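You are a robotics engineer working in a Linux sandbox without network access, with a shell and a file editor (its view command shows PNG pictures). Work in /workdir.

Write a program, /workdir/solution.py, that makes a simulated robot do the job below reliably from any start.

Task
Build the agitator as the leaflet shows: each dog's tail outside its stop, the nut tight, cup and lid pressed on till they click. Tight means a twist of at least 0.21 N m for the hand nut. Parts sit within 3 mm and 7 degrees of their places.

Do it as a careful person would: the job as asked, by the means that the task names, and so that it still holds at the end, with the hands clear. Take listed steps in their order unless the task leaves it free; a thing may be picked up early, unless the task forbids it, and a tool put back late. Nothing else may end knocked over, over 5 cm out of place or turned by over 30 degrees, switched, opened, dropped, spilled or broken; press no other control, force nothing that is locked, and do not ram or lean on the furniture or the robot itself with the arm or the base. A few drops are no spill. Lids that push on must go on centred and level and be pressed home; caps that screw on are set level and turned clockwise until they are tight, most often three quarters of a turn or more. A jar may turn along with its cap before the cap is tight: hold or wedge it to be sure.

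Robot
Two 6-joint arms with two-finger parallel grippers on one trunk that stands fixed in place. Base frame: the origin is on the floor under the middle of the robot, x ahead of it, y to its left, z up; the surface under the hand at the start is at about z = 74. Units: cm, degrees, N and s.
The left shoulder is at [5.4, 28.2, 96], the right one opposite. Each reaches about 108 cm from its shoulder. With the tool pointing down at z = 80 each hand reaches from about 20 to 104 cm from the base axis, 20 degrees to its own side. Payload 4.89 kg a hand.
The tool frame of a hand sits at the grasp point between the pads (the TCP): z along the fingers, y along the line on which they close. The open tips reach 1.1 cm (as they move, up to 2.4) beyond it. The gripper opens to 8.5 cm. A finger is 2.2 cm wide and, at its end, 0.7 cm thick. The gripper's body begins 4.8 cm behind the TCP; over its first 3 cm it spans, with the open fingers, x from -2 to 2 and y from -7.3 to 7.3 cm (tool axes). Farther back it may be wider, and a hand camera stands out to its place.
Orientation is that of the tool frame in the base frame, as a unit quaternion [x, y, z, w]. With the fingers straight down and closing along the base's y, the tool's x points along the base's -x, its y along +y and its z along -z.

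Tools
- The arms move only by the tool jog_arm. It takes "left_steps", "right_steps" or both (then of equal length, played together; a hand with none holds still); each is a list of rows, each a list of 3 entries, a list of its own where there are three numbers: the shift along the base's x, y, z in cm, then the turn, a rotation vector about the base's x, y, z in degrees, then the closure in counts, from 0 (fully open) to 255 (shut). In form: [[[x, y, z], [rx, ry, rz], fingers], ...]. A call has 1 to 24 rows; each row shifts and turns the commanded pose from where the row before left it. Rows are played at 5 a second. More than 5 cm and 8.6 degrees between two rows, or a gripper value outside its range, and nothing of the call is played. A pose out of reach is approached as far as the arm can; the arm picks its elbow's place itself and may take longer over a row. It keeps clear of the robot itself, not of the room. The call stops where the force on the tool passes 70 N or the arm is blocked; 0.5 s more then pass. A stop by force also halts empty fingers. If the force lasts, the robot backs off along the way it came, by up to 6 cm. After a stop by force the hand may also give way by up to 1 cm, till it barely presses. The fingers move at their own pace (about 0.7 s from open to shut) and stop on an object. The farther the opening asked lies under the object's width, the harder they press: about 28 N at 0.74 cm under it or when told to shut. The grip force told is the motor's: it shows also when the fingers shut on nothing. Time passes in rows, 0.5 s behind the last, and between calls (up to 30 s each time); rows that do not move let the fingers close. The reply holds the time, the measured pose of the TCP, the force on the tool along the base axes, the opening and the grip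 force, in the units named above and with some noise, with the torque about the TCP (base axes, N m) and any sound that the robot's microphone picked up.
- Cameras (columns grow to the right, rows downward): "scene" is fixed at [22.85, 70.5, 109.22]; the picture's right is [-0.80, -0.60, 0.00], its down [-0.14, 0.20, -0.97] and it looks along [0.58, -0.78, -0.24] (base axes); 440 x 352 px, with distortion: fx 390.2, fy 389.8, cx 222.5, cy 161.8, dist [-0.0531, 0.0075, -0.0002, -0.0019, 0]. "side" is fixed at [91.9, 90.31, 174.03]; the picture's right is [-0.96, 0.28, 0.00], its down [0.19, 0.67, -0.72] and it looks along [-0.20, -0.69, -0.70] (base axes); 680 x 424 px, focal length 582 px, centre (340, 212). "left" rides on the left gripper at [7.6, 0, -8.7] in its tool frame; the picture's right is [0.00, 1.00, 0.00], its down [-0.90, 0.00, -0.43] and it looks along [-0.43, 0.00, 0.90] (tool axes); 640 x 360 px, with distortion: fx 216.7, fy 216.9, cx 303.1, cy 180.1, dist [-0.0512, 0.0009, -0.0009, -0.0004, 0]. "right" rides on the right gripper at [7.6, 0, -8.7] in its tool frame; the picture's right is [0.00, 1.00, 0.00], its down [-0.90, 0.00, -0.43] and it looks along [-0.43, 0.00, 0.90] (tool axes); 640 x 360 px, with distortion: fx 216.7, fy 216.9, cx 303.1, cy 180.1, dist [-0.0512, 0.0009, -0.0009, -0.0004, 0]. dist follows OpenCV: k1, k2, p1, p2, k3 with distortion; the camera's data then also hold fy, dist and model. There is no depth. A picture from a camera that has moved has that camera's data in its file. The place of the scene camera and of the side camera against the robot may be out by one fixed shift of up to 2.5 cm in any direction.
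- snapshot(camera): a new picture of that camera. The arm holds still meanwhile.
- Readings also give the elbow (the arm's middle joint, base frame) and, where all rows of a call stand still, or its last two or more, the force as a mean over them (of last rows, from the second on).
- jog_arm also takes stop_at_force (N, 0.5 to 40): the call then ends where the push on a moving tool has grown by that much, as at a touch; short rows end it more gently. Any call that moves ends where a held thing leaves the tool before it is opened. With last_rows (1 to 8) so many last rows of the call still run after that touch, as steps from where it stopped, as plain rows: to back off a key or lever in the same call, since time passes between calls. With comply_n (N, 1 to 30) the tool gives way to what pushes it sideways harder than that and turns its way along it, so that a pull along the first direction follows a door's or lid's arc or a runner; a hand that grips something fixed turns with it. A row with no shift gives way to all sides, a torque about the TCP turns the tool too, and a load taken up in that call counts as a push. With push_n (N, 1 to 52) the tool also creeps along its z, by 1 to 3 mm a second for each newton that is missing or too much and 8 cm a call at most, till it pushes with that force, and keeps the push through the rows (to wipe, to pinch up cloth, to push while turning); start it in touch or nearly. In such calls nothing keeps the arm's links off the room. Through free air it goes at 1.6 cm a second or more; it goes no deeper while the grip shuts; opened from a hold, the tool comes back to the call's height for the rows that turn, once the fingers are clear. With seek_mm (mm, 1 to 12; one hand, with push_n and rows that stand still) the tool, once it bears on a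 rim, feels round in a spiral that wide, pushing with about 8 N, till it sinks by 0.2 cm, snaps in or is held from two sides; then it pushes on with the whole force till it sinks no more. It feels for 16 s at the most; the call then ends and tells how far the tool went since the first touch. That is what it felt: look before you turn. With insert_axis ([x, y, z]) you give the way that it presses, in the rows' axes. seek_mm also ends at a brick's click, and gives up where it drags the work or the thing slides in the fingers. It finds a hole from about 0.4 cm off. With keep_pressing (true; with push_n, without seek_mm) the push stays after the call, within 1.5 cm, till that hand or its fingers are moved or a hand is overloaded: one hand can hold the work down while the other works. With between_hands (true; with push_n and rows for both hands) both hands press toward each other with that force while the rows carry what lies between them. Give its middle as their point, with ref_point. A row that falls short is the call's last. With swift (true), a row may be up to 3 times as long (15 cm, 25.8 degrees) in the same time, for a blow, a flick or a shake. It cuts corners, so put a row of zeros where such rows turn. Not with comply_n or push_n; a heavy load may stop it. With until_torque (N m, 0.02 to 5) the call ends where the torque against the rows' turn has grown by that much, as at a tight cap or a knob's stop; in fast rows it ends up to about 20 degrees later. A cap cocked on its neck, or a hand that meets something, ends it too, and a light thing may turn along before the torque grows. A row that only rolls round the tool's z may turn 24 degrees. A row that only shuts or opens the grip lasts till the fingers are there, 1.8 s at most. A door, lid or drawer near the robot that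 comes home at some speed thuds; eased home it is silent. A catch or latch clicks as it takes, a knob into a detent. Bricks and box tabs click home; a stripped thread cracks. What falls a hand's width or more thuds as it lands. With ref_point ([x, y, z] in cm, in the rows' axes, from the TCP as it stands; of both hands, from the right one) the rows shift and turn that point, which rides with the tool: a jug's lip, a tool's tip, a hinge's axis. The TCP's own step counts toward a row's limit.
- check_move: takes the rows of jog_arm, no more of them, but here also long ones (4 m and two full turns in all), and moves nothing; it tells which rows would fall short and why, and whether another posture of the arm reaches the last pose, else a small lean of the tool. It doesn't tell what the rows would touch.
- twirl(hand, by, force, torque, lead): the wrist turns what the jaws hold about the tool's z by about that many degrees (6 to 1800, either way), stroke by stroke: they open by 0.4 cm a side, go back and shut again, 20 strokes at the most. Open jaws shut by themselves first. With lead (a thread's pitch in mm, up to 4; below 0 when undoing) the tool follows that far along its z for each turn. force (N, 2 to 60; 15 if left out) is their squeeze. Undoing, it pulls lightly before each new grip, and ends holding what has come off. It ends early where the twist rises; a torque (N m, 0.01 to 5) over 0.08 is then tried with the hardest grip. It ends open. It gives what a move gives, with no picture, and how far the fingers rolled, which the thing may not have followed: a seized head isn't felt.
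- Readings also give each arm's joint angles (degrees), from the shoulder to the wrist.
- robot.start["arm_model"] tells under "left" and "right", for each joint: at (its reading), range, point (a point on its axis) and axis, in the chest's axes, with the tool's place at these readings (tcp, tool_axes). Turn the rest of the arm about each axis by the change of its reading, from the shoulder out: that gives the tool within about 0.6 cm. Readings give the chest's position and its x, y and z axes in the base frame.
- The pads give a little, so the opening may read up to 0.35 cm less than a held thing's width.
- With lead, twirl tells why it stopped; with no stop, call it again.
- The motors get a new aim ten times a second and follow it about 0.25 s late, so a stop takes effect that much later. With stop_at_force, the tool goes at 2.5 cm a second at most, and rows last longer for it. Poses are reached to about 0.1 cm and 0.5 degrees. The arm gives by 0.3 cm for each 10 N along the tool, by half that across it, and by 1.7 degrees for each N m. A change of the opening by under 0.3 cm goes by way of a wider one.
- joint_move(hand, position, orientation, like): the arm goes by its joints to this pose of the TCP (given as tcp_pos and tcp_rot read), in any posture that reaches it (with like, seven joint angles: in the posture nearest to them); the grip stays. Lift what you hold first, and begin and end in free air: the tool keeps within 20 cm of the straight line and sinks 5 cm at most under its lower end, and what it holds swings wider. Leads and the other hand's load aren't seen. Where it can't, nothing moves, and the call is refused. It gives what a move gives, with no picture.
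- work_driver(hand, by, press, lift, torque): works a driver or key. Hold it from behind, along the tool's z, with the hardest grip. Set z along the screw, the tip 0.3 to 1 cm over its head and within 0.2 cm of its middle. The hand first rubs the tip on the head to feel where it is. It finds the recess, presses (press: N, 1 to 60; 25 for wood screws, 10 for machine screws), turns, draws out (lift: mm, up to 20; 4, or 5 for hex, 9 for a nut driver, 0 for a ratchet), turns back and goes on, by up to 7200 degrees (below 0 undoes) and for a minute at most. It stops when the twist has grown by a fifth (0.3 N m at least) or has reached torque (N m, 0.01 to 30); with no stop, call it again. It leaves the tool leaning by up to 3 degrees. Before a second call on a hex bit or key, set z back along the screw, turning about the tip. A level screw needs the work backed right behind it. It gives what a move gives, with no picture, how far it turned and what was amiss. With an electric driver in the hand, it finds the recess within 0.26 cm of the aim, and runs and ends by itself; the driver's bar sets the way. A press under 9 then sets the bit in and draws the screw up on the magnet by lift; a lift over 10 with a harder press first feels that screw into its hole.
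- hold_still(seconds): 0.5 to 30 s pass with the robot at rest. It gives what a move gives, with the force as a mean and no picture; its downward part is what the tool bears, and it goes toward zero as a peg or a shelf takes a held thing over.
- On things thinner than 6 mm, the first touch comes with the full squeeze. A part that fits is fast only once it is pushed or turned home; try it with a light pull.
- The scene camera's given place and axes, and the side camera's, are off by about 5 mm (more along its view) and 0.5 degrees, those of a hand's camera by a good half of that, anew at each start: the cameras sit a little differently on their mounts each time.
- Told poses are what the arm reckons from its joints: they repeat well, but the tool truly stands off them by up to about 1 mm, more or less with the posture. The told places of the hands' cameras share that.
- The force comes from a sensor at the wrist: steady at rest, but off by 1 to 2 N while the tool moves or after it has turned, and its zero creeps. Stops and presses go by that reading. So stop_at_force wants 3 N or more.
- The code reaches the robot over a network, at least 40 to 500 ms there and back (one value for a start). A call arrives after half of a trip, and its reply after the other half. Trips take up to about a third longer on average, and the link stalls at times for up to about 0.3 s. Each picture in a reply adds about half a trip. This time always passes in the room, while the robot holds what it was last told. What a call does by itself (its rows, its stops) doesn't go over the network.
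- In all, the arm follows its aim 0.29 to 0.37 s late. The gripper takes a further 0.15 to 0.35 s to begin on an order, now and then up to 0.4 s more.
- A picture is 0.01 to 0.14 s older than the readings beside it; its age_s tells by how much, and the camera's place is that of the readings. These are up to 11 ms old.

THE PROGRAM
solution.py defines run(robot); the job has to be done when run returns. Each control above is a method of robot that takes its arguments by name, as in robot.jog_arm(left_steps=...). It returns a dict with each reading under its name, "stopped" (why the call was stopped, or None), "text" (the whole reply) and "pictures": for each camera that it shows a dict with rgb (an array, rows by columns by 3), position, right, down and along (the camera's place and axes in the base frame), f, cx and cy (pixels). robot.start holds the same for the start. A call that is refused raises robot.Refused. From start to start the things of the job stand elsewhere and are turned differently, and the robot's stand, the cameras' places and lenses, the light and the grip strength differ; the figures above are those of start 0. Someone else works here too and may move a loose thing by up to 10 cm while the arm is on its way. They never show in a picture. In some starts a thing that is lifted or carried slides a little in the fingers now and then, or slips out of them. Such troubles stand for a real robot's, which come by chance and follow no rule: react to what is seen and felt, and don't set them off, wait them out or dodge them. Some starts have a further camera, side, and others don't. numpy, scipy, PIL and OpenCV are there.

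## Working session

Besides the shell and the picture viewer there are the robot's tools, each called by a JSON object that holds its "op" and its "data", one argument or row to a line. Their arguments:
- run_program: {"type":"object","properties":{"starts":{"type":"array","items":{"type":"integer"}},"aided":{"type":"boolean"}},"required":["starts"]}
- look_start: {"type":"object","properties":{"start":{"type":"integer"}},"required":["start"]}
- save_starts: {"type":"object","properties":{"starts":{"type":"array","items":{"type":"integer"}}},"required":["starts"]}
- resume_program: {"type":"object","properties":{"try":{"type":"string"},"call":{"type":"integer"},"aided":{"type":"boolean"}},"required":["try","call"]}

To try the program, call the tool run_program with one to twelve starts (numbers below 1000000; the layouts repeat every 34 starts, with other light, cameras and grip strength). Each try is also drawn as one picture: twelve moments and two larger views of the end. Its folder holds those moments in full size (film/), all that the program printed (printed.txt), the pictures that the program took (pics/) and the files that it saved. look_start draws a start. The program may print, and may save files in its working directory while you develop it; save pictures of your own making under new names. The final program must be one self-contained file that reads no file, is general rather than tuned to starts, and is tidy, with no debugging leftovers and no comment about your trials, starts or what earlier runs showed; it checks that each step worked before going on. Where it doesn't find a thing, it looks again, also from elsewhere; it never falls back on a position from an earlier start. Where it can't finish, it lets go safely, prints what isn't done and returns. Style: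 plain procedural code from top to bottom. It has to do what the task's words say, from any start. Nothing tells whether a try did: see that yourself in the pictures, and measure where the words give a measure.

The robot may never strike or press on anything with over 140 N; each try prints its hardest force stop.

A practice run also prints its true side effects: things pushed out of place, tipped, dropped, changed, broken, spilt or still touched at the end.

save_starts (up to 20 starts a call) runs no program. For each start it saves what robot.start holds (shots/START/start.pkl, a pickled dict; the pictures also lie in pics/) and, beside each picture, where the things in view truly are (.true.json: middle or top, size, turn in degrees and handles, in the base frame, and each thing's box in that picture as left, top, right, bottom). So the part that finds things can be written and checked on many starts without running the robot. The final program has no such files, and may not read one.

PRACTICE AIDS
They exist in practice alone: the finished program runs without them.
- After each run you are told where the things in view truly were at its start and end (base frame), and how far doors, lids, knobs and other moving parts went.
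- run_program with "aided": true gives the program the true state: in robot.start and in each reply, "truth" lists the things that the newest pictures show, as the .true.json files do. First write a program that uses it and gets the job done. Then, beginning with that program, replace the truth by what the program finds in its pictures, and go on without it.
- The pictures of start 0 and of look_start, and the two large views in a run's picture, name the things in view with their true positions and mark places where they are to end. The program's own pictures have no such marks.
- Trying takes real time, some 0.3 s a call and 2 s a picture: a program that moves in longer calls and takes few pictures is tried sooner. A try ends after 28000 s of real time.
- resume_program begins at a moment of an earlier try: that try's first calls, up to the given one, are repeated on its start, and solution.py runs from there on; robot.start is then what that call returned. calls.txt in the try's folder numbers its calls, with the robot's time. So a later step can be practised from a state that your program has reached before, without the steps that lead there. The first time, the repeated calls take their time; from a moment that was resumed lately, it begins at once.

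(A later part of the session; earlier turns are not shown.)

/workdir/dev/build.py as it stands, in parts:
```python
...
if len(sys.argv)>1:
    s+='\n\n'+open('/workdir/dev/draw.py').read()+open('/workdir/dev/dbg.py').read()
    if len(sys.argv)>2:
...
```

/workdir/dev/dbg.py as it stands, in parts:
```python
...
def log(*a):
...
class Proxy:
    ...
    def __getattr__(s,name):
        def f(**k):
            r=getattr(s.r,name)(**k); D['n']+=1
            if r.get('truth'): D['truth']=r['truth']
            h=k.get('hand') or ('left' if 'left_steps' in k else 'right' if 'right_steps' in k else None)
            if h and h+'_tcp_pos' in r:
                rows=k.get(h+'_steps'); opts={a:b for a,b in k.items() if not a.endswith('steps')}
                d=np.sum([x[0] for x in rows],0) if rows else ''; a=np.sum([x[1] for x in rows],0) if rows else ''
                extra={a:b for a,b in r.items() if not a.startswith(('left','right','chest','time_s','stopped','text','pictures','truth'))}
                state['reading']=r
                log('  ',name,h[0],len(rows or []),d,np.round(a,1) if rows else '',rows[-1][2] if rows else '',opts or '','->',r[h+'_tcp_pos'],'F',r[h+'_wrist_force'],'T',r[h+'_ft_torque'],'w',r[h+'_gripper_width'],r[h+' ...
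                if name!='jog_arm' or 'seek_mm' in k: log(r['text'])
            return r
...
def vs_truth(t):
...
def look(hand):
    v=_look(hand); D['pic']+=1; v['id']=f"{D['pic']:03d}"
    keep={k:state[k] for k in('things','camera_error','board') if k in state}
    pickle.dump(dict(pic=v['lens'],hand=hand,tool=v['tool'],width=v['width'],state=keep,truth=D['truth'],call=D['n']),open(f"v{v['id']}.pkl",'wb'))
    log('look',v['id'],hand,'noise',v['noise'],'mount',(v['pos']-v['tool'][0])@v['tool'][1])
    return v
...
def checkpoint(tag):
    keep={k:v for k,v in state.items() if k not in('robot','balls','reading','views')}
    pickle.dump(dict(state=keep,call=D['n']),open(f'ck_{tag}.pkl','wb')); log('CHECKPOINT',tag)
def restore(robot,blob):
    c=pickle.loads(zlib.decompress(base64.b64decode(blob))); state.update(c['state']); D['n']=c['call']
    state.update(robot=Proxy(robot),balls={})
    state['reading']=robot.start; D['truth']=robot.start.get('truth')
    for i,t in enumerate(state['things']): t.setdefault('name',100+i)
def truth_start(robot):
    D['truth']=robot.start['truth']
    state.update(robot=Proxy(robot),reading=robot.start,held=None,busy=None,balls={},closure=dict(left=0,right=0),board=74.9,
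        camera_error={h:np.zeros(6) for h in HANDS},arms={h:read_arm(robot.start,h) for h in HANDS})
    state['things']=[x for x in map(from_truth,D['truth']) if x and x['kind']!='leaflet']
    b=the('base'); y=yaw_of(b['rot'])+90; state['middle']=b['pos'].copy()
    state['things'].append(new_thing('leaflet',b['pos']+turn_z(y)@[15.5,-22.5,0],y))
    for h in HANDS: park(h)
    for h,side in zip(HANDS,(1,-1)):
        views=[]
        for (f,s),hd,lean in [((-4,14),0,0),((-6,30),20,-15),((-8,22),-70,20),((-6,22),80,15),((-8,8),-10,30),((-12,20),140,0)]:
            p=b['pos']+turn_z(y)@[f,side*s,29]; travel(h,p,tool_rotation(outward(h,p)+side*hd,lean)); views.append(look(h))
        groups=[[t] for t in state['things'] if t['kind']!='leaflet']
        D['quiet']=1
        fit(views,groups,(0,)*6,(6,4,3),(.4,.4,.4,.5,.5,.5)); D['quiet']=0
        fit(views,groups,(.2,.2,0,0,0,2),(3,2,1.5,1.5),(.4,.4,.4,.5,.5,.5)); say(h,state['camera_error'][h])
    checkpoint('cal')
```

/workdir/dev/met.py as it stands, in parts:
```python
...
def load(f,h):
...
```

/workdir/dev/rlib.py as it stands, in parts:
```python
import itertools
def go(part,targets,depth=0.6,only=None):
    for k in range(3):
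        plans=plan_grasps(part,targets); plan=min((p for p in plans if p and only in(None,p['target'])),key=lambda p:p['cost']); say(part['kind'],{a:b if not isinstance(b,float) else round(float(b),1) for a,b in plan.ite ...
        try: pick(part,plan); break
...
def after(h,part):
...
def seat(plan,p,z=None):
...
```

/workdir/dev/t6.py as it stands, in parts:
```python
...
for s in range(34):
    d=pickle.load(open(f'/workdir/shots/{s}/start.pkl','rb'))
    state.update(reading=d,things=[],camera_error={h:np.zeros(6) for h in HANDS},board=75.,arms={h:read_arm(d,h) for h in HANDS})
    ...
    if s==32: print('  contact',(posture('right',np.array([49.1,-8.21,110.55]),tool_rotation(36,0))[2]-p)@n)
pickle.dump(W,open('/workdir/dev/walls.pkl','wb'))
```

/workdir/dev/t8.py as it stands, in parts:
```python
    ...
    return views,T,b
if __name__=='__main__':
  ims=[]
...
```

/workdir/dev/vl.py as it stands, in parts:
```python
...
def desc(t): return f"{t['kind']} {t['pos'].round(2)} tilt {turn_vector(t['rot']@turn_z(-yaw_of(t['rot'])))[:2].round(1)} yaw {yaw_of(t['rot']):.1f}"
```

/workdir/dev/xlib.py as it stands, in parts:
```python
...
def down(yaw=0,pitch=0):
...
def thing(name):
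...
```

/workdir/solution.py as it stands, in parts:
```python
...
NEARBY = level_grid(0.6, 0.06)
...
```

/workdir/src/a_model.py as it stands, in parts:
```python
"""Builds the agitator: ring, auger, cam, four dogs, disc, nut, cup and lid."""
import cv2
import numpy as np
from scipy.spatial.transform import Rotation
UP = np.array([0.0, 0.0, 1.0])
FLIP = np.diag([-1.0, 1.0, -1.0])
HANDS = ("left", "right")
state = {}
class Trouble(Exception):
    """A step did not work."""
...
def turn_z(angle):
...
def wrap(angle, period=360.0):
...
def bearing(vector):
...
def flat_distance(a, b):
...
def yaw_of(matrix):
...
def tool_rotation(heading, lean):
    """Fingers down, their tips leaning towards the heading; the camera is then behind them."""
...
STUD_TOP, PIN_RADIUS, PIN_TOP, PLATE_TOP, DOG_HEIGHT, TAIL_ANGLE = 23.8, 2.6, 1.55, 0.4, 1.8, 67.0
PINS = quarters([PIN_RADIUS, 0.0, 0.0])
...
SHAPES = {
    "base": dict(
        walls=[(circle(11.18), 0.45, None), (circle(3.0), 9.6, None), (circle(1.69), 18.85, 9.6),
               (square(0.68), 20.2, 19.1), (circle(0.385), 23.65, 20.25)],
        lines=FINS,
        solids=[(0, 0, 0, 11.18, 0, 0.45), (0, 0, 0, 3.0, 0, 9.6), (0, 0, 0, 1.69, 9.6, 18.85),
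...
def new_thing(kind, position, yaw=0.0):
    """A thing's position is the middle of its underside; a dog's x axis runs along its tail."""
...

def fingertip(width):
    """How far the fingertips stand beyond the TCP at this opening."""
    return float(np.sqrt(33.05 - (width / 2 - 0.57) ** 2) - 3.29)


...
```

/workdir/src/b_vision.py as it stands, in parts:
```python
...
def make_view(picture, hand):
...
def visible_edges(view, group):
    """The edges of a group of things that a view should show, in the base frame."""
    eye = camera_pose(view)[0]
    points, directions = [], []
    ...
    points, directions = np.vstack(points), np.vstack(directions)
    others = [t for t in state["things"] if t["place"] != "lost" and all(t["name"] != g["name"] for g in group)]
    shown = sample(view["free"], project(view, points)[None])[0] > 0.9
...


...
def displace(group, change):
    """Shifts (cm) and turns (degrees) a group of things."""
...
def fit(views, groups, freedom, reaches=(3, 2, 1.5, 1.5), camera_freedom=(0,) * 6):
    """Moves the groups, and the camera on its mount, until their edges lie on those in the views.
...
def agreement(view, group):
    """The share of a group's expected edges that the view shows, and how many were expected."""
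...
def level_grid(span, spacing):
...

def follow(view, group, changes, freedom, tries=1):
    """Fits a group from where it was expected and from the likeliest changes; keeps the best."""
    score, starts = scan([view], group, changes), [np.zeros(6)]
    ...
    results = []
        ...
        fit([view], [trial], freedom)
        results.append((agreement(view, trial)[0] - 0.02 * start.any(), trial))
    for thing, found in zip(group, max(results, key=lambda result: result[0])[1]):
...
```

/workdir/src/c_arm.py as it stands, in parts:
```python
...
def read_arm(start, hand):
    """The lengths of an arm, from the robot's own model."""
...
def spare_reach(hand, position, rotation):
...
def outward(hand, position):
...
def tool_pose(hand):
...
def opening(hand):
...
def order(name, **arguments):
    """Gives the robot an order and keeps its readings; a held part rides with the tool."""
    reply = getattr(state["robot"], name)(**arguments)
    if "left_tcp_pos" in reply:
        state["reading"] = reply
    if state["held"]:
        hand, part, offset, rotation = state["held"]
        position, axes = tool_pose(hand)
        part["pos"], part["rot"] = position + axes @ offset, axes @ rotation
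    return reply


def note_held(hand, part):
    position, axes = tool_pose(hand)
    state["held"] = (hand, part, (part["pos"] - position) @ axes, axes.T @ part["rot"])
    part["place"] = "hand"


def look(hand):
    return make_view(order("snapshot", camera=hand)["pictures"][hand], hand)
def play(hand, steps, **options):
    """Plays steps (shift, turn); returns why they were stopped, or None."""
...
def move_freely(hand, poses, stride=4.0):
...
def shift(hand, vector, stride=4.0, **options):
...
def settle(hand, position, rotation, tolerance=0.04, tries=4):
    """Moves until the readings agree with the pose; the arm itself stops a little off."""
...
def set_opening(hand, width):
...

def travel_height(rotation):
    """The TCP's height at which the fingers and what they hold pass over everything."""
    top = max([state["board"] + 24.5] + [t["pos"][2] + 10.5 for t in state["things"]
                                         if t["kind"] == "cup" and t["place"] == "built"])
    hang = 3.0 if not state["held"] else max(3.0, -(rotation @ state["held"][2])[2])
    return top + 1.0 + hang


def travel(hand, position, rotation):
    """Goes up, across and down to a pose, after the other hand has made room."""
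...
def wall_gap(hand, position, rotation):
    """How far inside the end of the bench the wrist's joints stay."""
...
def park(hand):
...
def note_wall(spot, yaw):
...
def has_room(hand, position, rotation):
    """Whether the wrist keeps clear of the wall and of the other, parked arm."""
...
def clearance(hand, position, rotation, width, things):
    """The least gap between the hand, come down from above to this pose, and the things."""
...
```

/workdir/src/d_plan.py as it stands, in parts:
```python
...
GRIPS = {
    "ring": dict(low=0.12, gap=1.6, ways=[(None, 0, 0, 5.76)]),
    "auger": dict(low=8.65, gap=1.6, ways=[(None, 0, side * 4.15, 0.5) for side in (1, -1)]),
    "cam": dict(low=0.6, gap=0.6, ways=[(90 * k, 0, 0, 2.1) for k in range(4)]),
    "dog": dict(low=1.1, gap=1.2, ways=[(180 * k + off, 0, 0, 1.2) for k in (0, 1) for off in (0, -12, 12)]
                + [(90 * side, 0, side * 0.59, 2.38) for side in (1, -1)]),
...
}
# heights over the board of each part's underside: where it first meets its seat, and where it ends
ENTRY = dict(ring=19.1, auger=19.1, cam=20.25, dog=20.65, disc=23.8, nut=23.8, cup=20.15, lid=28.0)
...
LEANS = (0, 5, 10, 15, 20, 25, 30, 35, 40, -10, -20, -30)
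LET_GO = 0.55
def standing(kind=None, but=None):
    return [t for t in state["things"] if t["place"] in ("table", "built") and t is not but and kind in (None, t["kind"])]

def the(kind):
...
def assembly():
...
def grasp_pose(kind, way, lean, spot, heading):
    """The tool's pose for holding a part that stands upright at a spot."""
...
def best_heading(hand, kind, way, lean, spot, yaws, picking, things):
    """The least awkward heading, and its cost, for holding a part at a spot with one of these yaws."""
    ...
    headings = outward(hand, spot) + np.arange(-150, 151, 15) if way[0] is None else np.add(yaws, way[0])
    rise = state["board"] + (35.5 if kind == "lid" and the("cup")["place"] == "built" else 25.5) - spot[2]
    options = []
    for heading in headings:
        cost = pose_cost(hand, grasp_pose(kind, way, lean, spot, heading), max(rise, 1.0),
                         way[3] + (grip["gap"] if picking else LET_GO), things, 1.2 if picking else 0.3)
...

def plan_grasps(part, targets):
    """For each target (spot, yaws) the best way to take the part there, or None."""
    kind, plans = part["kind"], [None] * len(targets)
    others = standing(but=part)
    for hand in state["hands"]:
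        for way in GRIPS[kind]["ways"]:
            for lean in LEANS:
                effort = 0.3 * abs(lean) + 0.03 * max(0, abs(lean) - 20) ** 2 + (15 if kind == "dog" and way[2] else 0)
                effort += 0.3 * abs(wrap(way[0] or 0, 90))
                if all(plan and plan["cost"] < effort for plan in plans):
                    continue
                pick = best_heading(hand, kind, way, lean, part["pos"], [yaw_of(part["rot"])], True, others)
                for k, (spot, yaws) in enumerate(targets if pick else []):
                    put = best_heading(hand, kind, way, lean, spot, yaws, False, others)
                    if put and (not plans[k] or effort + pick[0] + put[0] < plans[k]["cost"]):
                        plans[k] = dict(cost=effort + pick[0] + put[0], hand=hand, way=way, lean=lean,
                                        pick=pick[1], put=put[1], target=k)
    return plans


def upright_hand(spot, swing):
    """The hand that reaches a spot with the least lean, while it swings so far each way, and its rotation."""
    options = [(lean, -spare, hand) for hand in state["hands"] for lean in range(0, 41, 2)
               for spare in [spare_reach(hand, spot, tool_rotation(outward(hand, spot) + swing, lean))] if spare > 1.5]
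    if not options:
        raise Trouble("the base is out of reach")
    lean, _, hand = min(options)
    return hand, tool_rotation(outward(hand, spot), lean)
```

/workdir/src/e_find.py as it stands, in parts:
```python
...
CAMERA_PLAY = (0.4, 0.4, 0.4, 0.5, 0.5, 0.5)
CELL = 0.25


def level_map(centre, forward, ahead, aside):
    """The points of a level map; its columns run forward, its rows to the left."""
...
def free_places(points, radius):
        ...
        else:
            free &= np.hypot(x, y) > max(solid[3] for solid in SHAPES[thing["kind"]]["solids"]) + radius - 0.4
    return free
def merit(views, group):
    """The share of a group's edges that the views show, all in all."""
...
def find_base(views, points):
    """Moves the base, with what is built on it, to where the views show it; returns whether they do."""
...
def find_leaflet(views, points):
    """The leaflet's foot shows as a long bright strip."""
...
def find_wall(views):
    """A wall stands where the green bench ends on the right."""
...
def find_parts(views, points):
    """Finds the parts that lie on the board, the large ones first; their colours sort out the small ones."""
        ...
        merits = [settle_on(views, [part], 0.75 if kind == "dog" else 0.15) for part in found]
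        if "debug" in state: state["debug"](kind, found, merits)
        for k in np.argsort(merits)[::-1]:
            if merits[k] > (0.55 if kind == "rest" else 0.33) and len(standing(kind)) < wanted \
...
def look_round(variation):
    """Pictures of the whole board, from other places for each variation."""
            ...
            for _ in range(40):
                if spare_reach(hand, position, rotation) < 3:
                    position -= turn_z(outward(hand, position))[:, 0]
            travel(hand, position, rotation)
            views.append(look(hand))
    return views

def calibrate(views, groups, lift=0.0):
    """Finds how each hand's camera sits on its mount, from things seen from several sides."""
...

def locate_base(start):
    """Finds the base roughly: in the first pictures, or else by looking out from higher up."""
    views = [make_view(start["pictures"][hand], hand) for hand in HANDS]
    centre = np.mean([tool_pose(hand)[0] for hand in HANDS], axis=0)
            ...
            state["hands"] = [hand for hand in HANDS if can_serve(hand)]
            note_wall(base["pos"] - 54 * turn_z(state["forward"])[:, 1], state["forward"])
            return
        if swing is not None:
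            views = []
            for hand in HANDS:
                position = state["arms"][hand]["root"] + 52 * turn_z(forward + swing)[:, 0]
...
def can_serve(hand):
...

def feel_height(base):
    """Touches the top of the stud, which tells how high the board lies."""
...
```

```bash
cd /workdir && cp -r src /tmp/src_backup_0115 && python - <<'E'
import re
def sub(path, old, new, count=1):
    s=open(path).read(); assert s.count(old)>=1,(path,old); open(path,'w').write(s.replace(old,new,count))
sub('src/a_model.py','import cv2\n','import itertools\n\nimport cv2\n')
sub('src/b_vision.py','t for t in state["things"] if t["place"] != "lost" and all(','t for t in state["things"] if all(')
sub('src/b_vision.py','''def follow(view, group, changes, freedom, tries=1):
    """Fits a group from where it was expected and from the likeliest changes; keeps the best."""''',
'''def follow(view, group, changes, freedom, tries=1, margin=0.02):
    """Fits a group from where it was expected, and from the likeliest changes if that is better by the margin."""''')
sub('src/b_vision.py','- 0.02 * start.any()','- margin * start.any()')
sub('src/c_arm.py','''    reply = getattr(state["robot"], name)(**arguments)
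    if "left_tcp_pos" in reply:
        state["reading"] = reply
    if state["held"]:
        hand, part, offset, rotation = state["held"]
        position, axes = tool_pose(hand)
        part["pos"], part["rot"] = position + axes @ offset, axes @ rotation
    return reply
''','''    try:
        reply = getattr(state["robot"], name)(**arguments)
    except state["robot"].Refused as refusal:
        raise Trouble(f"the robot refused: {refusal}")
    state["heard"] += str(reply.get("heard", ""))
    if "left_tcp_pos" in reply:
        state["reading"] = reply
    if state["held"]:
        hand, part, offset, rotation = state["held"]
        position, axes = tool_pose(hand)
        part["pos"], part["rot"] = position + axes @ offset, axes @ rotation
        if opening(hand) < 0.4 * part["width"]:
            state["held"] = None
            raise Trouble(f"the {part['kind']} slipped out of the fingers")
    return reply
''')
sub('src/c_arm.py','''def travel_height(rotation):
    """The TCP's height at which the fingers and what they hold pass over everything."""
    top = max([state["board"] + 24.5] + [t["pos"][2] + 10.5 for t in state["things"]
                                         if t["kind"] == "cup" and t["place"] == "built"])
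    hang = 3.0 if not state["held"] else max(3.0, -(rotation @ state["held"][2])[2])
    return top + 1.0 + hang
''','''def free_height():
    """Nothing on the board stands as high as this."""
    return state["board"] + (31.0 if any(thing["kind"] == "cup" for thing in assembly()) else 25.5)


def travel_height(rotation):
    """The TCP's height at which the fingers and what they hold pass over everything."""
    return free_height() + max(3.0, -(rotation @ state["held"][2])[2] if state["held"] else 0.0)
''')
s=open('src/d_plan.py').read()
a=s.index('# heights over the board'); b=s.index('LEANS =')
s=s[:a]+'''# heights over the board of each part's underside: where it first meets its seat, where it is let go, where it ends
ENTRY = dict(ring=19.1, auger=19.1, cam=20.25, dog=20.65, disc=23.8, nut=23.8, cup=20.15, lid=28.0)
RELEASE = dict(ring=17.5, auger=10.45, cam=19.05, dog=19.45, disc=20.45, nut=23.3, cup=19.6, lid=27.5)
SEAT = dict(RELEASE, ring=9.6, nut=22.65, cup=19.55, lid=27.4)
'''+s[b:]
s=s.replace('''    rise = state["board"] + (35.5 if kind == "lid" and the("cup")["place"] == "built" else 25.5) - spot[2]
''','')
s=s.replace('max(rise, 1.0),','max(free_height() - spot[2], 1.0),')
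s=s.replace('''if t["place"] in ("table", "built") and t is not but''','''if t["place"] != "hand" and t is not but''')
s=s[:s.index('def plan_grasps')]+'''def plan_grasps(part, targets):
    """The best way to take a part to each of the targets (spot, yaws) that it can be taken to."""
    kind, plans, others = part["kind"], {}, standing(but=part)
    for hand, way, lean in itertools.product(state["hands"], GRIPS[kind]["ways"], LEANS):
        effort = 0.3 * abs(lean) + 0.03 * max(0, abs(lean) - 20) ** 2 + (15 if kind == "dog" and way[2] else 0)
        effort += 0.3 * abs(wrap(way[0] or 0, 90))
        if all(key in plans and plans[key]["cost"] < effort for key in targets):
            continue
        pick = best_heading(hand, kind, way, lean, part["pos"], [yaw_of(part["rot"])], True, others)
        for key, (spot, yaws) in targets.items() if pick else []:
            put = best_heading(hand, kind, way, lean, spot, yaws, False, others)
            if put and (key not in plans or effort + pick[0] + put[0] < plans[key]["cost"]):
                plans[key] = dict(cost=effort + pick[0] + put[0], part=part, hand=hand, way=way, lean=lean,
                                  pick=pick[1], put=put[1], target=key)
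    return plans


def target_of(kind, pin, height):
    """Where a part belongs, at a height over the board, and the yaw that it needs (None for any)."""
    base = the("base")
    if kind == "dog":
        cam = the("cam")
        spot, yaw = cam["pos"] + cam["rot"] @ PINS[pin], yaw_of(cam["rot"]) + 90 * pin + TAIL_ANGLE
    else:
        spot, yaw = base["pos"], yaw_of(base["rot"]) if kind == "cam" else None
    return np.array([*spot[:2], base["pos"][2] + height]), yaw


def free_seats(kind):
    seats = {}
    for pin in range(4 if kind == "dog" else 1):
        spot, yaw = target_of(kind, pin, RELEASE[kind])
        if all(flat_distance(spot, thing["pos"]) > 1 for thing in assembly() if thing["kind"] == kind):
            seats[pin] = (spot, [yaw] if kind == "dog" else yaw_of(the("base")["rot"]) + np.arange(0, 360, 90))
    return seats


def plan_mounting(parts, seats):
    """Shares the seats out among the parts and returns the easiest plan of those, or None."""
    plans = [plan_grasps(part, seats) for part in parts]
    shares = [[options[pin] for options, pin in zip(plans, pins) if pin in options]
              for pins in itertools.permutations(seats)]
    best = min(shares, key=lambda share: sum(plan["cost"] - 100 for plan in share))
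    return min(best, key=lambda plan: plan["cost"], default=None)


def plan_relay(part, seats):
    """A plan to stand a part nearer, and turned so that it is easy to mount from there; or None."""
    targets, plans = {}, []
    for side in (1, -1):
        spots = [state["middle"] + turn_z(state["forward"]) @ [ahead, side * aside, 0]
                 for ahead in range(-10, 5, 2) for aside in range(18, 33, 2)]
        gaps = [min(flat_distance(spot, thing["pos"]) - radius_of(thing["kind"]) for thing in standing(but=part))
                for spot in spots]
        if max(gaps) > radius_of(part["kind"]) + 2:
            for yaw in range(0, 360, 30) if part["kind"] == "dog" else [yaw_of(part["rot"])]:
                targets[side, yaw] = (spots[int(np.argmax(gaps))], [yaw])
    things = state["things"]
    for key, plan in plan_grasps(part, targets).items():
        state["things"] = [thing for thing in things if thing is not part]
        onward = plan_grasps(dict(part, pos=targets[key][0], rot=turn_z(key[1])), seats).values()
        plans += [dict(plan, spot=targets[key][0], cost=plan["cost"] + then["cost"]) for then in onward]
    state["things"] = things
    return min(plans, key=lambda plan: plan["cost"], default=None)


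def upright_hand(spot, swing):
    """The hand that reaches a spot with the least lean, while it swings so far each way; and that lean."""
    for lean in range(0, 41, 2):
        spare, hand = max((min(spare_reach(hand, spot, tool_rotation(outward(hand, spot) + angle, lean))
                               for angle in (-swing, swing)), hand) for hand in state["hands"])
        if spare > 1.5:
            return hand, lean
    raise Trouble("the base is out of reach")
'''
open('src/d_plan.py','w').write(s)
sub('src/a_model.py','''def fingertip(width):''','''def radius_of(kind):
    return max([np.hypot(x, y) + outer for x, y, _, outer, _, _ in SHAPES[kind]["solids"]], default=0.0)


def fingertip(width):''')
s=open('src/e_find.py').read()
s=s.replace('''np.hypot(x, y) > max(solid[3] for solid in SHAPES[thing["kind"]]["solids"]) + radius - 0.4''','''np.hypot(x, y) > (0.6 if thing["kind"] == "dog" else radius_of(thing["kind"])) + radius - 0.4''')
s=s.replace('''        if "debug" in state: state["debug"](kind, found, merits)\n''','')
s=s.replace('''                if spare_reach(hand, position, rotation) < 3:
                    position -= turn_z(outward(hand, position))[:, 0]
''','''                if spare_reach(hand, position, rotation) < 3:
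                    position -= turn_z(outward(hand, position))[:, 0]
                elif not has_room(hand, position, rotation):
                    position += 0.05 * (state["middle"] - position) * [1, 1, 0]
''')
s=s[:s.index('def feel_height')]+'''def check_base(hand):
    """Looks whether the base still stands where it stood, and follows it if it has shifted a little."""
    view, group = look(hand), assembly()
    displace(group, np.array([0, 0, state["board"] - group[0]["pos"][2], 0, 0, 0]))
    if follow(view, group, NEARBY, (0.5, 0.5, 0.1, 0, 0, 2)) < 0.25:
        raise Trouble("the base is not where it was")
    return view


def touch(height, radius):
    """Lowers shut fingers onto a round top over the base's middle; returns the hand and how high that top is."""
    hand, lean = upright_hand(the("base")["pos"] + max(height + 6, free_height() - state["board"] + 3) * UP, 0)
    rotation = tool_rotation(outward(hand, the("base")["pos"]), lean)
    offset = (height + min(radius, 1.1) * np.sin(np.radians(lean))) * UP - fingertip(0) * rotation[:, 2]
    state["closure"][hand] = 255
    travel(hand, the("base")["pos"] + offset + 3.5 * UP, rotation)
    check_base(hand)
    position = np.array([*the("base")["pos"][:2], state["board"]]) + offset
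    settle(hand, position + 1.5 * UP, rotation, 0.1, 2)
    if not shift(hand, -3.0 * UP, 0.1, stop_at_force=4):
        raise Trouble("the fingers touched nothing over the base")
    return hand, height + tool_pose(hand)[0][2] - position[2]


def survey(variation):
    """Looks over the board and finds the base and all that is not built on it yet."""
    state["things"] = assembly()
    views = look_round(variation)
    if not find_base(views, level_map(state["middle"], state["forward"], 35, 65)):
        raise Trouble("the base is not to be seen")
    base = the("base")
    if not state["measured"]:
        calibrate(views, [[base]], 1.0)
        state["board"] = state["middle"][2] = base["pos"][2]
        find_wall(views)
        seen_at = base["pos"].copy(), base["rot"].copy()
        hand, height = touch(STUD_TOP, 0.3)
        shift(hand, 3.0 * UP)
        state["board"] += height - STUD_TOP
        base["pos"], base["rot"] = seen_at
        base["pos"][2] = state["middle"][2] = state["board"]
        calibrate(views, [[base]])
    points = level_map(state["middle"], state["forward"], 35, 65)
    state["things"].append(find_leaflet(views, points))
    find_parts(views, points)
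    if not state["measured"]:
        calibrate(views, [[thing] for thing in standing() if thing["kind"] != "leaflet"])
        state["measured"] = True
    return views
'''
s=s.replace('CELL = 0.25\n','CELL = 0.25\nNEARBY = level_grid(0.6, 0.06)\n')
open('src/e_find.py','w').write(s)
E
cat > src/f_steps.py <<'E'


# ---------------------------------------------------------------- taking and placing a part

ON_BOARD = (0.5, 0.5, 0.02, 0, 0, 5)
IN_HAND = (0.1, 0.1, 0.04, 1.0, 1.0, 2)


def pick(plan):
    part, hand, way, lean = plan["part"], plan["hand"], plan["way"], plan["lean"]
    kind = part["kind"]

    def grasp():
        heading = plan["pick"] if way[0] is None else yaw_of(part["rot"]) + way[0]
        return grasp_pose(kind, way, lean, part["pos"], heading)

    state["closure"][hand] = int((8.52 - way[3] - GRIPS[kind]["gap"]) / 0.0335)
    position, rotation = grasp()
    travel(hand, position + 6 * UP, rotation)
    views = [look(hand)]
    if follow(views[0], [part], NEARBY, ON_BOARD) < 0.3:
        raise Trouble(f"the {kind} is not where it was")
    position, rotation = grasp()
    move_freely(hand, [(position + 2.2 * UP, rotation)])
    views.append(look(hand))
    fit(views, [[part]], (0.5, 0.5, 0.1, 0, 0, 5), (2, 1.5))
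    if agreement(views[1], [part])[0] < 0.25:
        raise Trouble(f"the {kind} is not where it was")
    position, rotation = grasp()
    settle(hand, position + 2.2 * UP, rotation, 0.07, 2)
    shift(hand, (position[2] - tool_pose(hand)[0][2]) * UP, 0.3, stop_at_force=6)
    if tool_pose(hand)[0][2] > position[2] + 0.3:
        raise Trouble(f"the fingers met something over the {kind}")
    set_opening(hand, -1)
    if abs(opening(hand) - way[3]) > 0.3:
        raise Trouble(f"the fingers did not get the {kind}")
    now, axes = tool_pose(hand)
    part["pos"] += ((now - grasp()[0]) @ axes[:, 1]) * axes[:, 1]
    if way[0] is not None and way[0] % 90 == 0:
        part["rot"] = turn_z(yaw_of(axes @ FLIP) - way[0])
    part.update(grip=(now + (fingertip(way[3]) - 0.4) * axes[:, 2] - part["pos"]) @ part["rot"],
                width=way[3], home=(part["pos"].copy(), yaw_of(axes @ FLIP)))
    note_held(hand, part)
    state["gripped"] = state["held"][2:]
    shift(hand, 1.0 * UP, 0.5)
    watch_held(look(hand))


def watch_held(view):
    """Finds how the part lies in the fingers: near to how it was gripped, unless it has clearly slid."""
    hand, part = state["held"][:2]
    position, axes = tool_pose(hand)
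    part["pos"], part["rot"] = position + axes @ state["gripped"][0], axes @ state["gripped"][1]
    slips = np.random.default_rng(0).normal(size=(2500, 6)) * (0.15, 0.03, 0.15, 1.0, 4.0, 3.0)
    seen = follow(view, [part], np.hstack([slips[:, :3] @ axes.T, slips[:, 3:] @ axes.T]), IN_HAND, 3, 0.08)
    note_held(hand, part)
    return seen


def pose_for(spot, yaw):
    """The tool's pose that stands the held part upright at a spot."""
    _, _, offset, rotation = state["held"]
    axes = turn_z(yaw) @ rotation.T
    return spot - axes @ offset, axes


def carry(spot, heading):
    """Takes the held part to a spot, upright and with the tool at a heading."""
    hand, part = state["held"][:2]
    travel(hand, *pose_for(spot, yaw_of(part["rot"]) + heading - yaw_of(tool_pose(hand)[1] @ FLIP)))


def let_go(hand):
    state["held"] = None
    set_opening(hand, opening(hand) + LET_GO)


def set_down(spot, heading):
    hand, part = state["held"][:2]
    carry(spot + 2 * UP, heading)
    shift(hand, -2.5 * UP, 0.15, stop_at_force=4)
    let_go(hand)
    part.update(pos=np.array([*part["pos"][:2], spot[2]]), rot=turn_z(yaw_of(part["rot"])), place="table")


def aim(part, pin, height, aside=(0, 0, 0)):
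    spot, yaw = target_of(part["kind"], pin, height)
    now = yaw_of(part["rot"])
    return pose_for(spot + aside, now if yaw is None else now + wrap(yaw - now, 360 if part["kind"] == "dog" else 90))


def check_both(hand, part):
    view = check_base(hand)
    if part["kind"] == "dog":
        fit([view], [[the("cam")]], (0.05, 0.05, 0.03, 0, 0, 2), (2, 1.5, 1.5))
    watch_held(view)


def height_of(part):
    return part["pos"][2] - the("base")["pos"][2]


def lower(hand, part, height, stride, force):
    return shift(hand, (height - height_of(part)) * UP, stride, stop_at_force=force)


def bring(plan):
    """Carries the held part over its seat."""
    part, hand, pin, kind = plan["part"], plan["hand"], plan["target"], plan["part"]["kind"]
    carry(target_of(kind, pin, max(ENTRY[kind], STUD_TOP) + 1.5)[0], plan["put"])
    check_both(hand, part)
    move_freely(hand, [aim(part, pin, height_of(part))], 1.0)
    if lower(hand, part, ENTRY[kind] + 0.5, 0.5, 6):
        raise Trouble(f"the {kind} met something on its way down")


def insert(plan):
    """Lowers the held part into its seat; where it stands on the edge, it tries again a little aside."""
    part, hand, pin, kind = plan["part"], plan["hand"], plan["target"], plan["part"]["kind"]
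    depth = min(0.6, ENTRY[kind] - RELEASE[kind] - 0.1)
    for attempt in range(14):
        if attempt % 3 == 0:
            check_both(hand, part)
        aside = 0.05 * np.sqrt(max(0, attempt - 1)) * turn_z(137.5 * attempt)[:, 0]
        settle(hand, *aim(part, pin, ENTRY[kind] + 0.4, aside), 0.04 if kind == "dog" else 0.06)
        if not lower(hand, part, ENTRY[kind] - depth, 0.1, 4) or height_of(part) < ENTRY[kind] - 0.6 * depth:
            break
        shift(hand, (ENTRY[kind] + 0.4 - height_of(part)) * UP)
    else:
        raise Trouble(f"the {kind} does not go on")
    check_base(hand)
    for _ in range(3):
        if height_of(part) > RELEASE[kind] + 0.7:
            lower(hand, part, RELEASE[kind] + 0.5, 0.4, 4)
    lower(hand, part, RELEASE[kind] - (0 if kind == "ring" else 0.5), 0.1, 4)


def put_in_seat(part, pin):
    """Notes a part as lying in its seat; the nut lies higher until it is screwed down."""
    kind = part["kind"]
    spot, yaw = target_of(kind, pin, RELEASE[kind] if kind == "nut" else SEAT[kind])
    part.update(pos=spot, rot=turn_z(yaw or 0.0), place="built")


def is_seated(views, part):
    """Whether the views show a part where it has been noted."""
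    trial = dict(part)
    fit(views, [[trial]], (0.15, 0.15, 0.1, 0, 0, 5))
    return merit(views, [trial]) > 0.3 and np.linalg.norm(trial["pos"] - part["pos"]) < 0.3 \
        and abs(wrap(yaw_of(trial["rot"]) - yaw_of(part["rot"]))) < (6 if part["kind"] in ("cam", "dog") else 180)


def mount(kind):
    """Takes one part of a kind from the board to its seat."""
    parts, seats = [part for part in standing(kind) if part["place"] == "table"], free_seats(kind)
    if not parts:
        raise Trouble(f"no {kind} is to be seen on the board")
    plan = plan_mounting(parts, seats)
    relay = plan_relay(plan["part"] if plan else parts[0], seats) if not plan or plan["cost"] > 50 else None
    if relay and (not plan or relay["cost"] < plan["cost"]):
        pick(relay)
        set_down(relay["spot"], relay["put"])
        plan = plan_mounting(parts, seats)
    if not plan:
        raise Trouble(f"the {kind} is out of reach")
    part, hand = plan["part"], plan["hand"]
    pick(plan)
    bring(plan)
    insert(plan)
    let_go(hand)
    shift(hand, 5 * UP)
    view = check_base(hand)
    put_in_seat(part, plan["target"])
    if not is_seated([view], part):
        part["place"] = "table"
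        raise Trouble(f"the {kind} does not show in its seat")


# ---------------------------------------------------------------- tightening and pressing

SWING, NUT_GRIP, NUT_HEIGHT = 50, GRIPS["nut"]["ways"][0], 1.5


def stroke(hand, lean, angle, pace, limit):
    """Turns the nut clockwise once, pressing the base onto the board; returns the twist that it took (N m)."""
    spot = target_of("nut", 0, SEAT["nut"] + 0.1)[0]
    position, rotation = grasp_pose("nut", NUT_GRIP, lean, spot, outward(hand, spot) + angle / 2)
    move_freely(hand, [(position + 0.3 * UP, rotation)])
    settle(hand, position, rotation, 0.08, 2)
    set_opening(hand, -1)
    if abs(opening(hand) - NUT_GRIP[3]) > 0.3:
        raise Trouble("the fingers did not get the nut")
    stopped = play(hand, [(np.zeros(3), -pace * UP)] * int(angle / pace), push_n=6, until_torque=limit,
                   ref_point=(spot + 0.8 * UP - position).tolist())
    loaded = state["reading"][hand + "_ft_torque"][2]
    set_opening(hand, NUT_GRIP[3] + 0.8)
    return limit if stopped else loaded - state["reading"][hand + "_ft_torque"][2]


def tighten():
    """Runs the nut down in long strokes and tightens it in short, slow ones."""
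    spot = target_of("nut", 0, SEAT["nut"])[0]
    hand, lean = upright_hand(spot + 6 * UP, SWING)
    state["closure"][hand] = int((8.52 - NUT_GRIP[3] - 1.4) / 0.0335)
    position, rotation = grasp_pose("nut", NUT_GRIP, lean, spot, outward(hand, spot) + SWING)
    travel(hand, position + 4 * UP, rotation)
    check_base(hand)
    position += (the("base")["pos"] - spot) * [1, 1, 0]
    settle(hand, position + 3 * UP, rotation, 0.08, 2)
    if shift(hand, -2.7 * UP, 0.3, stop_at_force=5):
        raise Trouble("the fingers met something over the nut")
    twist, tight = 0.0, 0
    for _ in range(60):
        if twist < 0.12 and not tight:
            twist = stroke(hand, lean, 2 * SWING, 7.2, 0.25)
        else:
            twist = stroke(hand, lean, 30, 2, 0.4)
            tight += twist > 0.23
        if tight == 3:
            break
    shift(hand, 5 * UP)
    the("nut")["pos"][2] = the("base")["pos"][2] + SEAT["nut"]
    if tight < 3:
        raise Trouble("the nut does not get tight")
    hand, height = touch(SEAT["nut"] + NUT_HEIGHT, 1.3)
    shift(hand, 3 * UP)
    if height > SEAT["nut"] + NUT_HEIGHT + 0.3:
        raise Trouble("the nut is stiff but not down")


def press_home(kind, height):
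    """Presses on the middle of the cup or the lid, a little harder each time, until it clicks."""
    if "snap" in state["heard"]:
        return
    hand, _ = touch(SEAT[kind] + height, 1.3)
    for _ in range(12):
        if "snap" not in state["heard"]:
            shift(hand, -0.3 * UP)
    shift(hand, 6 * UP, 1.0)
    if "snap" not in state["heard"]:
        raise Trouble(f"the {kind} does not click")
E
cat > src/g_run.py <<'E'


# ---------------------------------------------------------------- the job

STEPS = [("ring", 1), ("auger", 1), ("cam", 1), ("dog", 1), ("dog", 2), ("dog", 3), ("dog", 4),
         ("disc", 1), ("nut", 1), ("cup", 1), ("lid", 1)]


def count_built(kind):
    return sum(thing["kind"] == kind for thing in assembly())


def free_hand():
    """Stands a held part back where it was taken, or else just loosens the fingers."""
    hand = state["busy"]
    if state["held"]:
        part = state["held"][1]
        if not shift(hand, max(0.1, free_height() - part["pos"][2]) * UP, 0.4, stop_at_force=4):
            set_down(*part["home"])
            return
    if hand:
        let_go(hand)


def look_again(kind, variation):
    """Surveys the board anew; a part that is not on it any more may lie in its seat."""
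    views = survey(variation)
    for pin in free_seats(kind):
        if len(standing(kind)) < (4 if kind == "dog" else 1):
            part = new_thing(kind, state["middle"])
            put_in_seat(part, pin)
            if is_seated(views, part):
                state["things"].append(part)


def do_step(kind, count):
    state["heard"] = ""
    for attempt in range(7):
        try:
            if not state["hands"]:
                locate_base()
                for hand in HANDS:
                    park(hand)
            if attempt or not state["measured"]:
                free_hand()
                look_again(kind, attempt)
            if count_built(kind) < count:
                mount(kind)
            if kind == "nut":
                tighten()
            if kind in ("cup", "lid"):
                press_home(kind, 5.4 if kind == "cup" else 2.3)
            return True
        except Trouble as trouble:
            print(f"{kind}: {trouble}")
    return False


def run(robot):
    state.update(robot=robot, reading=robot.start, heard="", held=None, busy=None, hands=[], things=[], balls={},
                 measured=False, board=75.0, closure={hand: 0 for hand in HANDS},
                 camera_error={hand: np.zeros(6) for hand in HANDS},
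                 arms={hand: read_arm(robot.start, hand) for hand in HANDS})
    left = list(itertools.dropwhile(lambda step: do_step(*step), STEPS))
    for finish in (free_hand, lambda: state["busy"] and park(state["busy"])):
        try:
            finish()
        except Trouble as trouble:
            print(f"clearing the hands: {trouble}")
    print("Not done: " + ", ".join(kind for kind, _ in left) if left else "The agitator is built.")
E
python - <<'E'
s=open('/workdir/src/e_find.py').read()
s=s.replace('def locate_base(start):','def locate_base():').replace('make_view(start["pictures"][hand], hand)','look(hand)').replace('in the first pictures, or else','from where the hands are, or else')
open('/workdir/src/e_find.py','w').write(s)
E
python dev/build.py; cat runs/018_start32/log.txt | cut -c1-400
```

```text
1363 lines
[  0    0.0] CHECKPOINT located
[  0    0.0] [51.95, 62.47, 75.0] ['left']
[  1    2.6]    jog_arm l 7 [6.81, 7.54, 0.94] [0.0, 0.0, 54.0] 0  -> [37.74, 85.68, 110.95] F [0.2, 0.3, 1.9] T [-0.08, 0.04, -0.08] w 8.51 0.2  
[  2    4.5]    jog_arm r 5 [2.51, -16.08, 3.21] [-0.0, 0.1, 36.3] 0  -> [49.1, -8.21, 110.55] F [1.3, 3.0, -0.2] T [-0.39, 0.14, 0.01] w 8.51 0.1 STOP stopped in row 5 (right hand): the arm was blocked (forearm on something outside); the commanded pose is now the measured one {'the right forearm leant on something, up to 25 N': '', 'stops so far': 1}
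```

```bash
cd /workdir && python - <<'E'
s=open('/workdir/src/e_find.py').read()
s=s.replace('''            note_wall(base["pos"] - 54 * turn_z(state["forward"])[:, 1], state["forward"])
            return
''','''            note_wall(base["pos"] - 54 * turn_z(state["forward"])[:, 1], state["forward"])
            if not state["hands"]:
                raise Trouble("the base is out of reach")
            return
''')
open('/workdir/src/e_find.py','w').write(s)
s=open('/workdir/dev/dbg.py').read()
s=s[:s.index('def truth_start')]
s=s.replace("r=getattr(s.r,name)(**k); D['n']+=1","r=getattr(s.r,name)(**k); D['n']+=1; D['sound']=D.get('sound',[])+([r['heard']] if r.get('heard') else [])")
s=s.replace("if k not in('robot','balls','reading','views')","if k not in('robot','balls','views')").replace("    state['reading']=robot.start; D['truth']","    state['reading']=robot.start if 'left_tcp_pos' in robot.start else state['reading']; D['truth']")
s=s.replace("for k in('things','camera_error','board') if","for k in('things','camera_error','board','held','gripped','middle','forward','hands') if")
s+='''
def wrapf(name,before=None,after=None):
    f=globals()[name]
    def g(*a,**k):
        if before: before(*a,**k)
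        r=f(*a,**k)
        if after: after(r,*a,**k)
        return r
    globals()[name]=g
def quiet(name):
    f=globals()[name]
    def g(*a,**k):
        q=D.get('quiet'); D['quiet']=1
        try: return f(*a,**k)
        finally: D['quiet']=q
    globals()[name]=g
for n in ('find_base','calibrate','find_leaflet','find_parts'): quiet(n)
def brief(p): return f"{p['hand'][0]}{p['lean']}{'p' if p['way'][2] and p['way'][3]>2 else ''}/{p['cost']:.0f}{'R' if 'spot' in p else ''}"
D['line']=[]
def note(x): D['line'].append(x); log('NOTE',x)
def flush():
    if D['line']: print(' '.join(D['line'])); D['line']=[]
_print=print
def print(*a):
    log('PRINT',*a); _print(*a)
wrapf('do_step',lambda kind,count:(D.update(step=STEPS.index((kind,count))),checkpoint(kind+str(count)),note(f"| {D['n']}:{kind}")))
wrapf('pick',lambda p:(log('PLAN',{a:b for a,b in p.items() if a!='part'}),note(brief(p))),lambda r,p:D.update(grip=state['reading'][p['hand']+'_gripper_force'],low=0))
wrapf('lower',lambda h,p,z,*a:D.update(low=D.get('low',0)+(0<ENTRY[p['kind']]-z<.61 and z>RELEASE[p['kind']])))
wrapf('insert',None,lambda r,p:note(f"x{D['low']} {height_of(p['part'])-RELEASE[p['part']['kind']]:+.2f}"))
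wrapf('is_seated',None,lambda r,views,part:(log('SEATED',r,part['kind'],'merit',merit(views,[part]),vs_truth(part)),note(f"m{merit(views,[part]):.2f}")))
wrapf('stroke',None,lambda r,h,lean,angle,*a:(log('STROKE',h,lean,angle,r),D.setdefault('tw',[]).append((angle,r))))
wrapf('tighten',None,lambda r:note(f"grip {D.get('grip')} strokes {len(D['tw'])} "+','.join(f'{t:.2f}' for a,t in D['tw'] if a<50)))
wrapf('touch',None,lambda r,h,rad:note(f't{r[1]-h:+.2f}'))
wrapf('survey',lambda v:note(f"S{v}@{D['n']}"),lambda r,v:[log('FOUND',t['kind'],t['place'],t['pos'],round(yaw_of(t['rot']),1),'merit',merit(r,[t])) for t in state['things']]+[log('board',state['board'],'cam',*state['camera_error'].values(),'wall',*state['wall'])])
_run=run
def run(robot):
    D['truth']=robot.start.get('truth')
    try:
        if 'BLOB' in globals():
            restore(robot,BLOB); resumed()
        else: _run(Proxy(robot))
    finally:
        note(f"| end {D['n']} {state['reading']['time_s']:.0f}s {D.get('sound')}"); flush()
'''
s=s.replace("pickle.dump(dict(state=keep,call=D['n'])","pickle.dump(dict(state=keep,call=D['n'],step=D.get('step'))").replace("D['n']=c['call']","D['n']=c['call']; D['step']=c.get('step')")
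open('/workdir/dev/dbg.py','w').write(s)
open('/workdir/dev/r.py','w').write('''
def resumed():
    left=list(itertools.dropwhile(lambda step: do_step(*step), STEPS[D['step']:D['step']+int(globals().get('COUNT',99))]))
    free_hand(); park(state['busy']); print('left',left)
''')
E
cat > dev/t3.py <<'E'
from vl import *
import json,itertools
W=pickle.load(open('/workdir/dev/walls.pkl','rb'))
def setup(s):
    d=pickle.load(open(f'/workdir/shots/{s}/start.pkl','rb')); T={}
    for c in ('scene','left','right','side'):
        for t in json.load(open(f'/workdir/shots/{s}/pics/000_{c}.true.json'))['things']: T[(t['name'],tuple(t['centre']))]=t
    state.clear(); state.update(reading=d,board=74.9,balls={},held=None,arms={h:read_arm(d,h) for h in HANDS})
    state['things']=[x for x in map(from_truth,T.values()) if x and x['kind']!='leaflet']; b=the('base'); y=yaw_of(b['rot'])+90
    state['things']+=[new_thing('leaflet',b['pos']+turn_z(y)@[15.8,-22.7,0],y),new_thing('rest',b['pos']+turn_z(y)@[-10,28.6,0])]
    state.update(middle=b['pos'].copy(),forward=bearing(b['pos'])); state['hands']=[h for h in HANDS if can_serve(h)]
    yaw=45 if s==32 else 0; p,n=W[s]; dist=58.3 if s==14 else (b['pos']-p)@n
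    note_wall(b['pos']-dist*turn_z(yaw)[:,1],yaw); return b
def f(p): return 'NONE' if not p else f"{p['hand'][0]}{p['lean']}{'p' if p['way'][2] and p['way'][3]>2 else ''}/{p['cost']:.0f}"
if __name__=='__main__':
  for s in map(int,sys.argv[1:]):
    b=setup(s); out=[]; t0=time.time()
    for k,n in STEPS:
        parts=[p for p in standing(k) if p['place']=='table']; seats=free_seats(k)
        if not parts: out.append('-'); continue
        plan=plan_mounting(parts,seats); o=f(plan)
        if not plan or plan['cost']>50:
            r=plan_relay(plan['part'] if plan else parts[0],seats); o+='>R'+f(r)
            if r and (not plan or r['cost']<plan['cost']):
                r['part'].update(pos=r['spot'],rot=turn_z(r['target'][1])); plan=plan_mounting(parts,seats); o+='>'+f(plan)
        out.append(o)
        if plan: put_in_seat(plan['part'],plan['target'])
    print(s,''.join(h[0] for h in state['hands']),' '.join(out),round(time.time()-t0),flush=True)
E
cd dev && (python t3.py 0 1 9 13 18 > /tmp/a.txt 2>&1 & python t3.py 19 25 28 32 24 > /tmp/b.txt 2>&1; wait; cat /tmp/a.txt /tmp/b.txt)
```

```text
0 lr r15/5 l25/8 r15/6 r10p/20 r15p/23 r20p/29 r15p/24 l25/9 l20/6 r15/5 r15/5 3
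1 lr l15/6 l25/8 r20/8 r20p/24 r30/42 r10/49 r25p/62>Rl10/32>l20p/25 l20/24 l15/6 r20/6 r25/9 7
9 lr l25/9 l30/12 r20/8 r10p/27 r20p/30 r20p/37 r10/69>Rr20/37>r20p/25 l25/9 l25/9 r20/6 r20/8 4
13 lr l10/5 l20/6 r15/5 l15p/21 r15p/21 r20p/26 r0p/56>Rr5/46>r15p/21 l10/3 l10/3 r15/5 r20/6 6
18 lr l20/6 l25/8 l20/8 r30p/30 r30p/30 l35/45 NONE>RNONE l20/24 l20/6 r30/12 r30/12 4
19 lr l15/7 l30/12 l25/11 r30p/31 r25p/34 r40/50>Rr0/51 NONE>RNONE l20/6 l15/6 r30/12 r30/13 6
25 lr l20/6 l25/8 r15/6 l15p/21 r15p/22 r20p/23 NONE>Rr20/36>r20p/29 l20/6 l20/6 r15/5 r15/6 4
28 lr l0/1 l20/6 l10/4 r20p/23 r20p/27 r20p/32 r25p/57>Rr0/33>l20p/28 l0/1 l0/0 r20/7 r25/9 5
32 l l0/1 l-20/6 l0/0 l5p/18 l5p/20 l5p/20 l5p/21 l0/0 l0/0 l0/0 l0/1 3
24 lr r20/6 l35/24 r20/8 r15p/22 r25p/26 r-20p/30 r20p/38 l35/18 l35/18 r20/6 r25/9 3
```

```bash
cd /workdir/dev && cat > t11.py <<'E'
from t3 import *
for s in (18,19):
    b=setup(s); print(s,b['pos'],state['wall'])
    for t in state['things']: print('  ',desc(t))
    for d in standing('dog'):
        ok=[]
        for hand, way, lean in itertools.product(state["hands"], GRIPS['dog']["ways"], LEANS):
            pose=grasp_pose('dog',way,lean,d['pos'],yaw_of(d['rot'])+way[0])
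            sp=min(spare_reach(hand,pose[0]+l*UP,pose[1]) for l in (0,25.5))
            if sp>-3: ok.append((hand[0],way[0],lean,round(sp,1),round(wall_gap(hand,*pose),1),bool(has_room(hand,*pose)),round(clearance(hand,*pose,way[3]+1.2,[t for t in standing(but=d) if t['kind'] not in ('dog','cam')]),1)))
        print(desc(d),len(ok),sum(o[3]>.8 and o[5] and o[6]>.3 for o in ok))
        if sum(o[3]>.8 and o[5] and o[6]>.3 for o in ok)<4: print(*ok,sep='\n')
E
python t11.py 2>&1 | sed 's/np.float64//g'
```

```text
18 [87.2  2.9 74.9] (array([ 87.2       , -54.39590865,  74.9       ]), array([-0.,  1.,  0.]))
   base [87.2  2.9 74.9] tilt [0. 0.] yaw -90.0
   ring [88.8 41.9 74.9] tilt [0. 0.] yaw -25.0
   auger [88.8 27.7 74.9] tilt [0. 0.] yaw 58.0
   cam [ 71.3 -19.   74.9] tilt [0. 0.] yaw -60.0
   dog [ 75.24 -38.87  74.9 ] tilt [0. 0.] yaw -70.0
   dog [ 81.17 -14.72  74.9 ] tilt [0. 0.] yaw -169.0
   dog [ 84.63 -34.02  74.9 ] tilt [0. 0.] yaw -109.0
   dog [ 77.59 -33.96  74.9 ] tilt [0. 0.] yaw -152.0
   disc [77.3 31.5 74.9] tilt [0. 0.] yaw -90.0
   nut [70.4 36.7 74.9] tilt [0. 0.] yaw 70.0
   cup [ 89.3 -21.6  74.9] tilt [0. 0.] yaw -167.0
   lid [ 95.6 -36.4  74.9] tilt [0. 0.] yaw 180.0
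   leaflet [103.  -19.8  74.9] tilt [0. 0.] yaw 0.0
   rest [77.2 31.5 74.9] tilt [0. 0.] yaw 0.0
dog [ 75.24 -38.87  74.9 ] tilt [0. 0.] yaw -70.0 111 50
dog [ 81.17 -14.72  74.9 ] tilt [0. 0.] yaw -169.0 122 55
dog [ 84.63 -34.02  74.9 ] tilt [0. 0.] yaw -109.0 106 38
dog [ 77.59 -33.96  74.9 ] tilt [0. 0.] yaw -152.0 102 62
19 [86.7  5.  74.9] (array([ 86.7       , -54.08388622,  74.9       ]), array([-0.,  1.,  0.]))
   base [86.7  5.  74.9] tilt [0. 0.] yaw -89.0
   ring [77.1 27.9 74.9] tilt [0. 0.] yaw 96.0
   auger [96.5 26.2 74.9] tilt [0. 0.] yaw -101.0
   cam [ 75.5 -19.2  74.9] tilt [0. 0.] yaw -18.0
   dog [ 82.12 -30.73  74.9 ] tilt [0. 0.] yaw -79.0
   dog [ 84.39 -22.92  74.9 ] tilt [0. 0.] yaw 172.0
   dog [ 71.47 -36.05  74.9 ] tilt [0. 0.] yaw -74.0
   dog [ 90.64 -23.05  74.9 ] tilt [0. 0.] yaw 149.0
   disc [92.9 38.8 74.9] tilt [0. 0.] yaw -8.0
   nut [67.8 35.7 74.9] tilt [0. 0.] yaw 20.0
   cup [ 93.2 -15.3  74.9] tilt [0. 0.] yaw -89.0
   lid [ 91.5 -37.3  74.9] tilt [0. 0.] yaw 10.0
   leaflet [102.89 -17.42  74.9 ] tilt [0. 0.] yaw 1.0
   rest [76.2  33.42 74.9 ] tilt [0. 0.] yaw 0.0
dog [ 82.12 -30.73  74.9 ] tilt [0. 0.] yaw -79.0 96 65
dog [ 84.39 -22.92  74.9 ] tilt [0. 0.] yaw 172.0 113 55
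dog [ 71.47 -36.05  74.9 ] tilt [0. 0.] yaw -74.0 115 59
dog [ 90.64 -23.05  74.9 ] tilt [0. 0.] yaw 149.0 99 11
```

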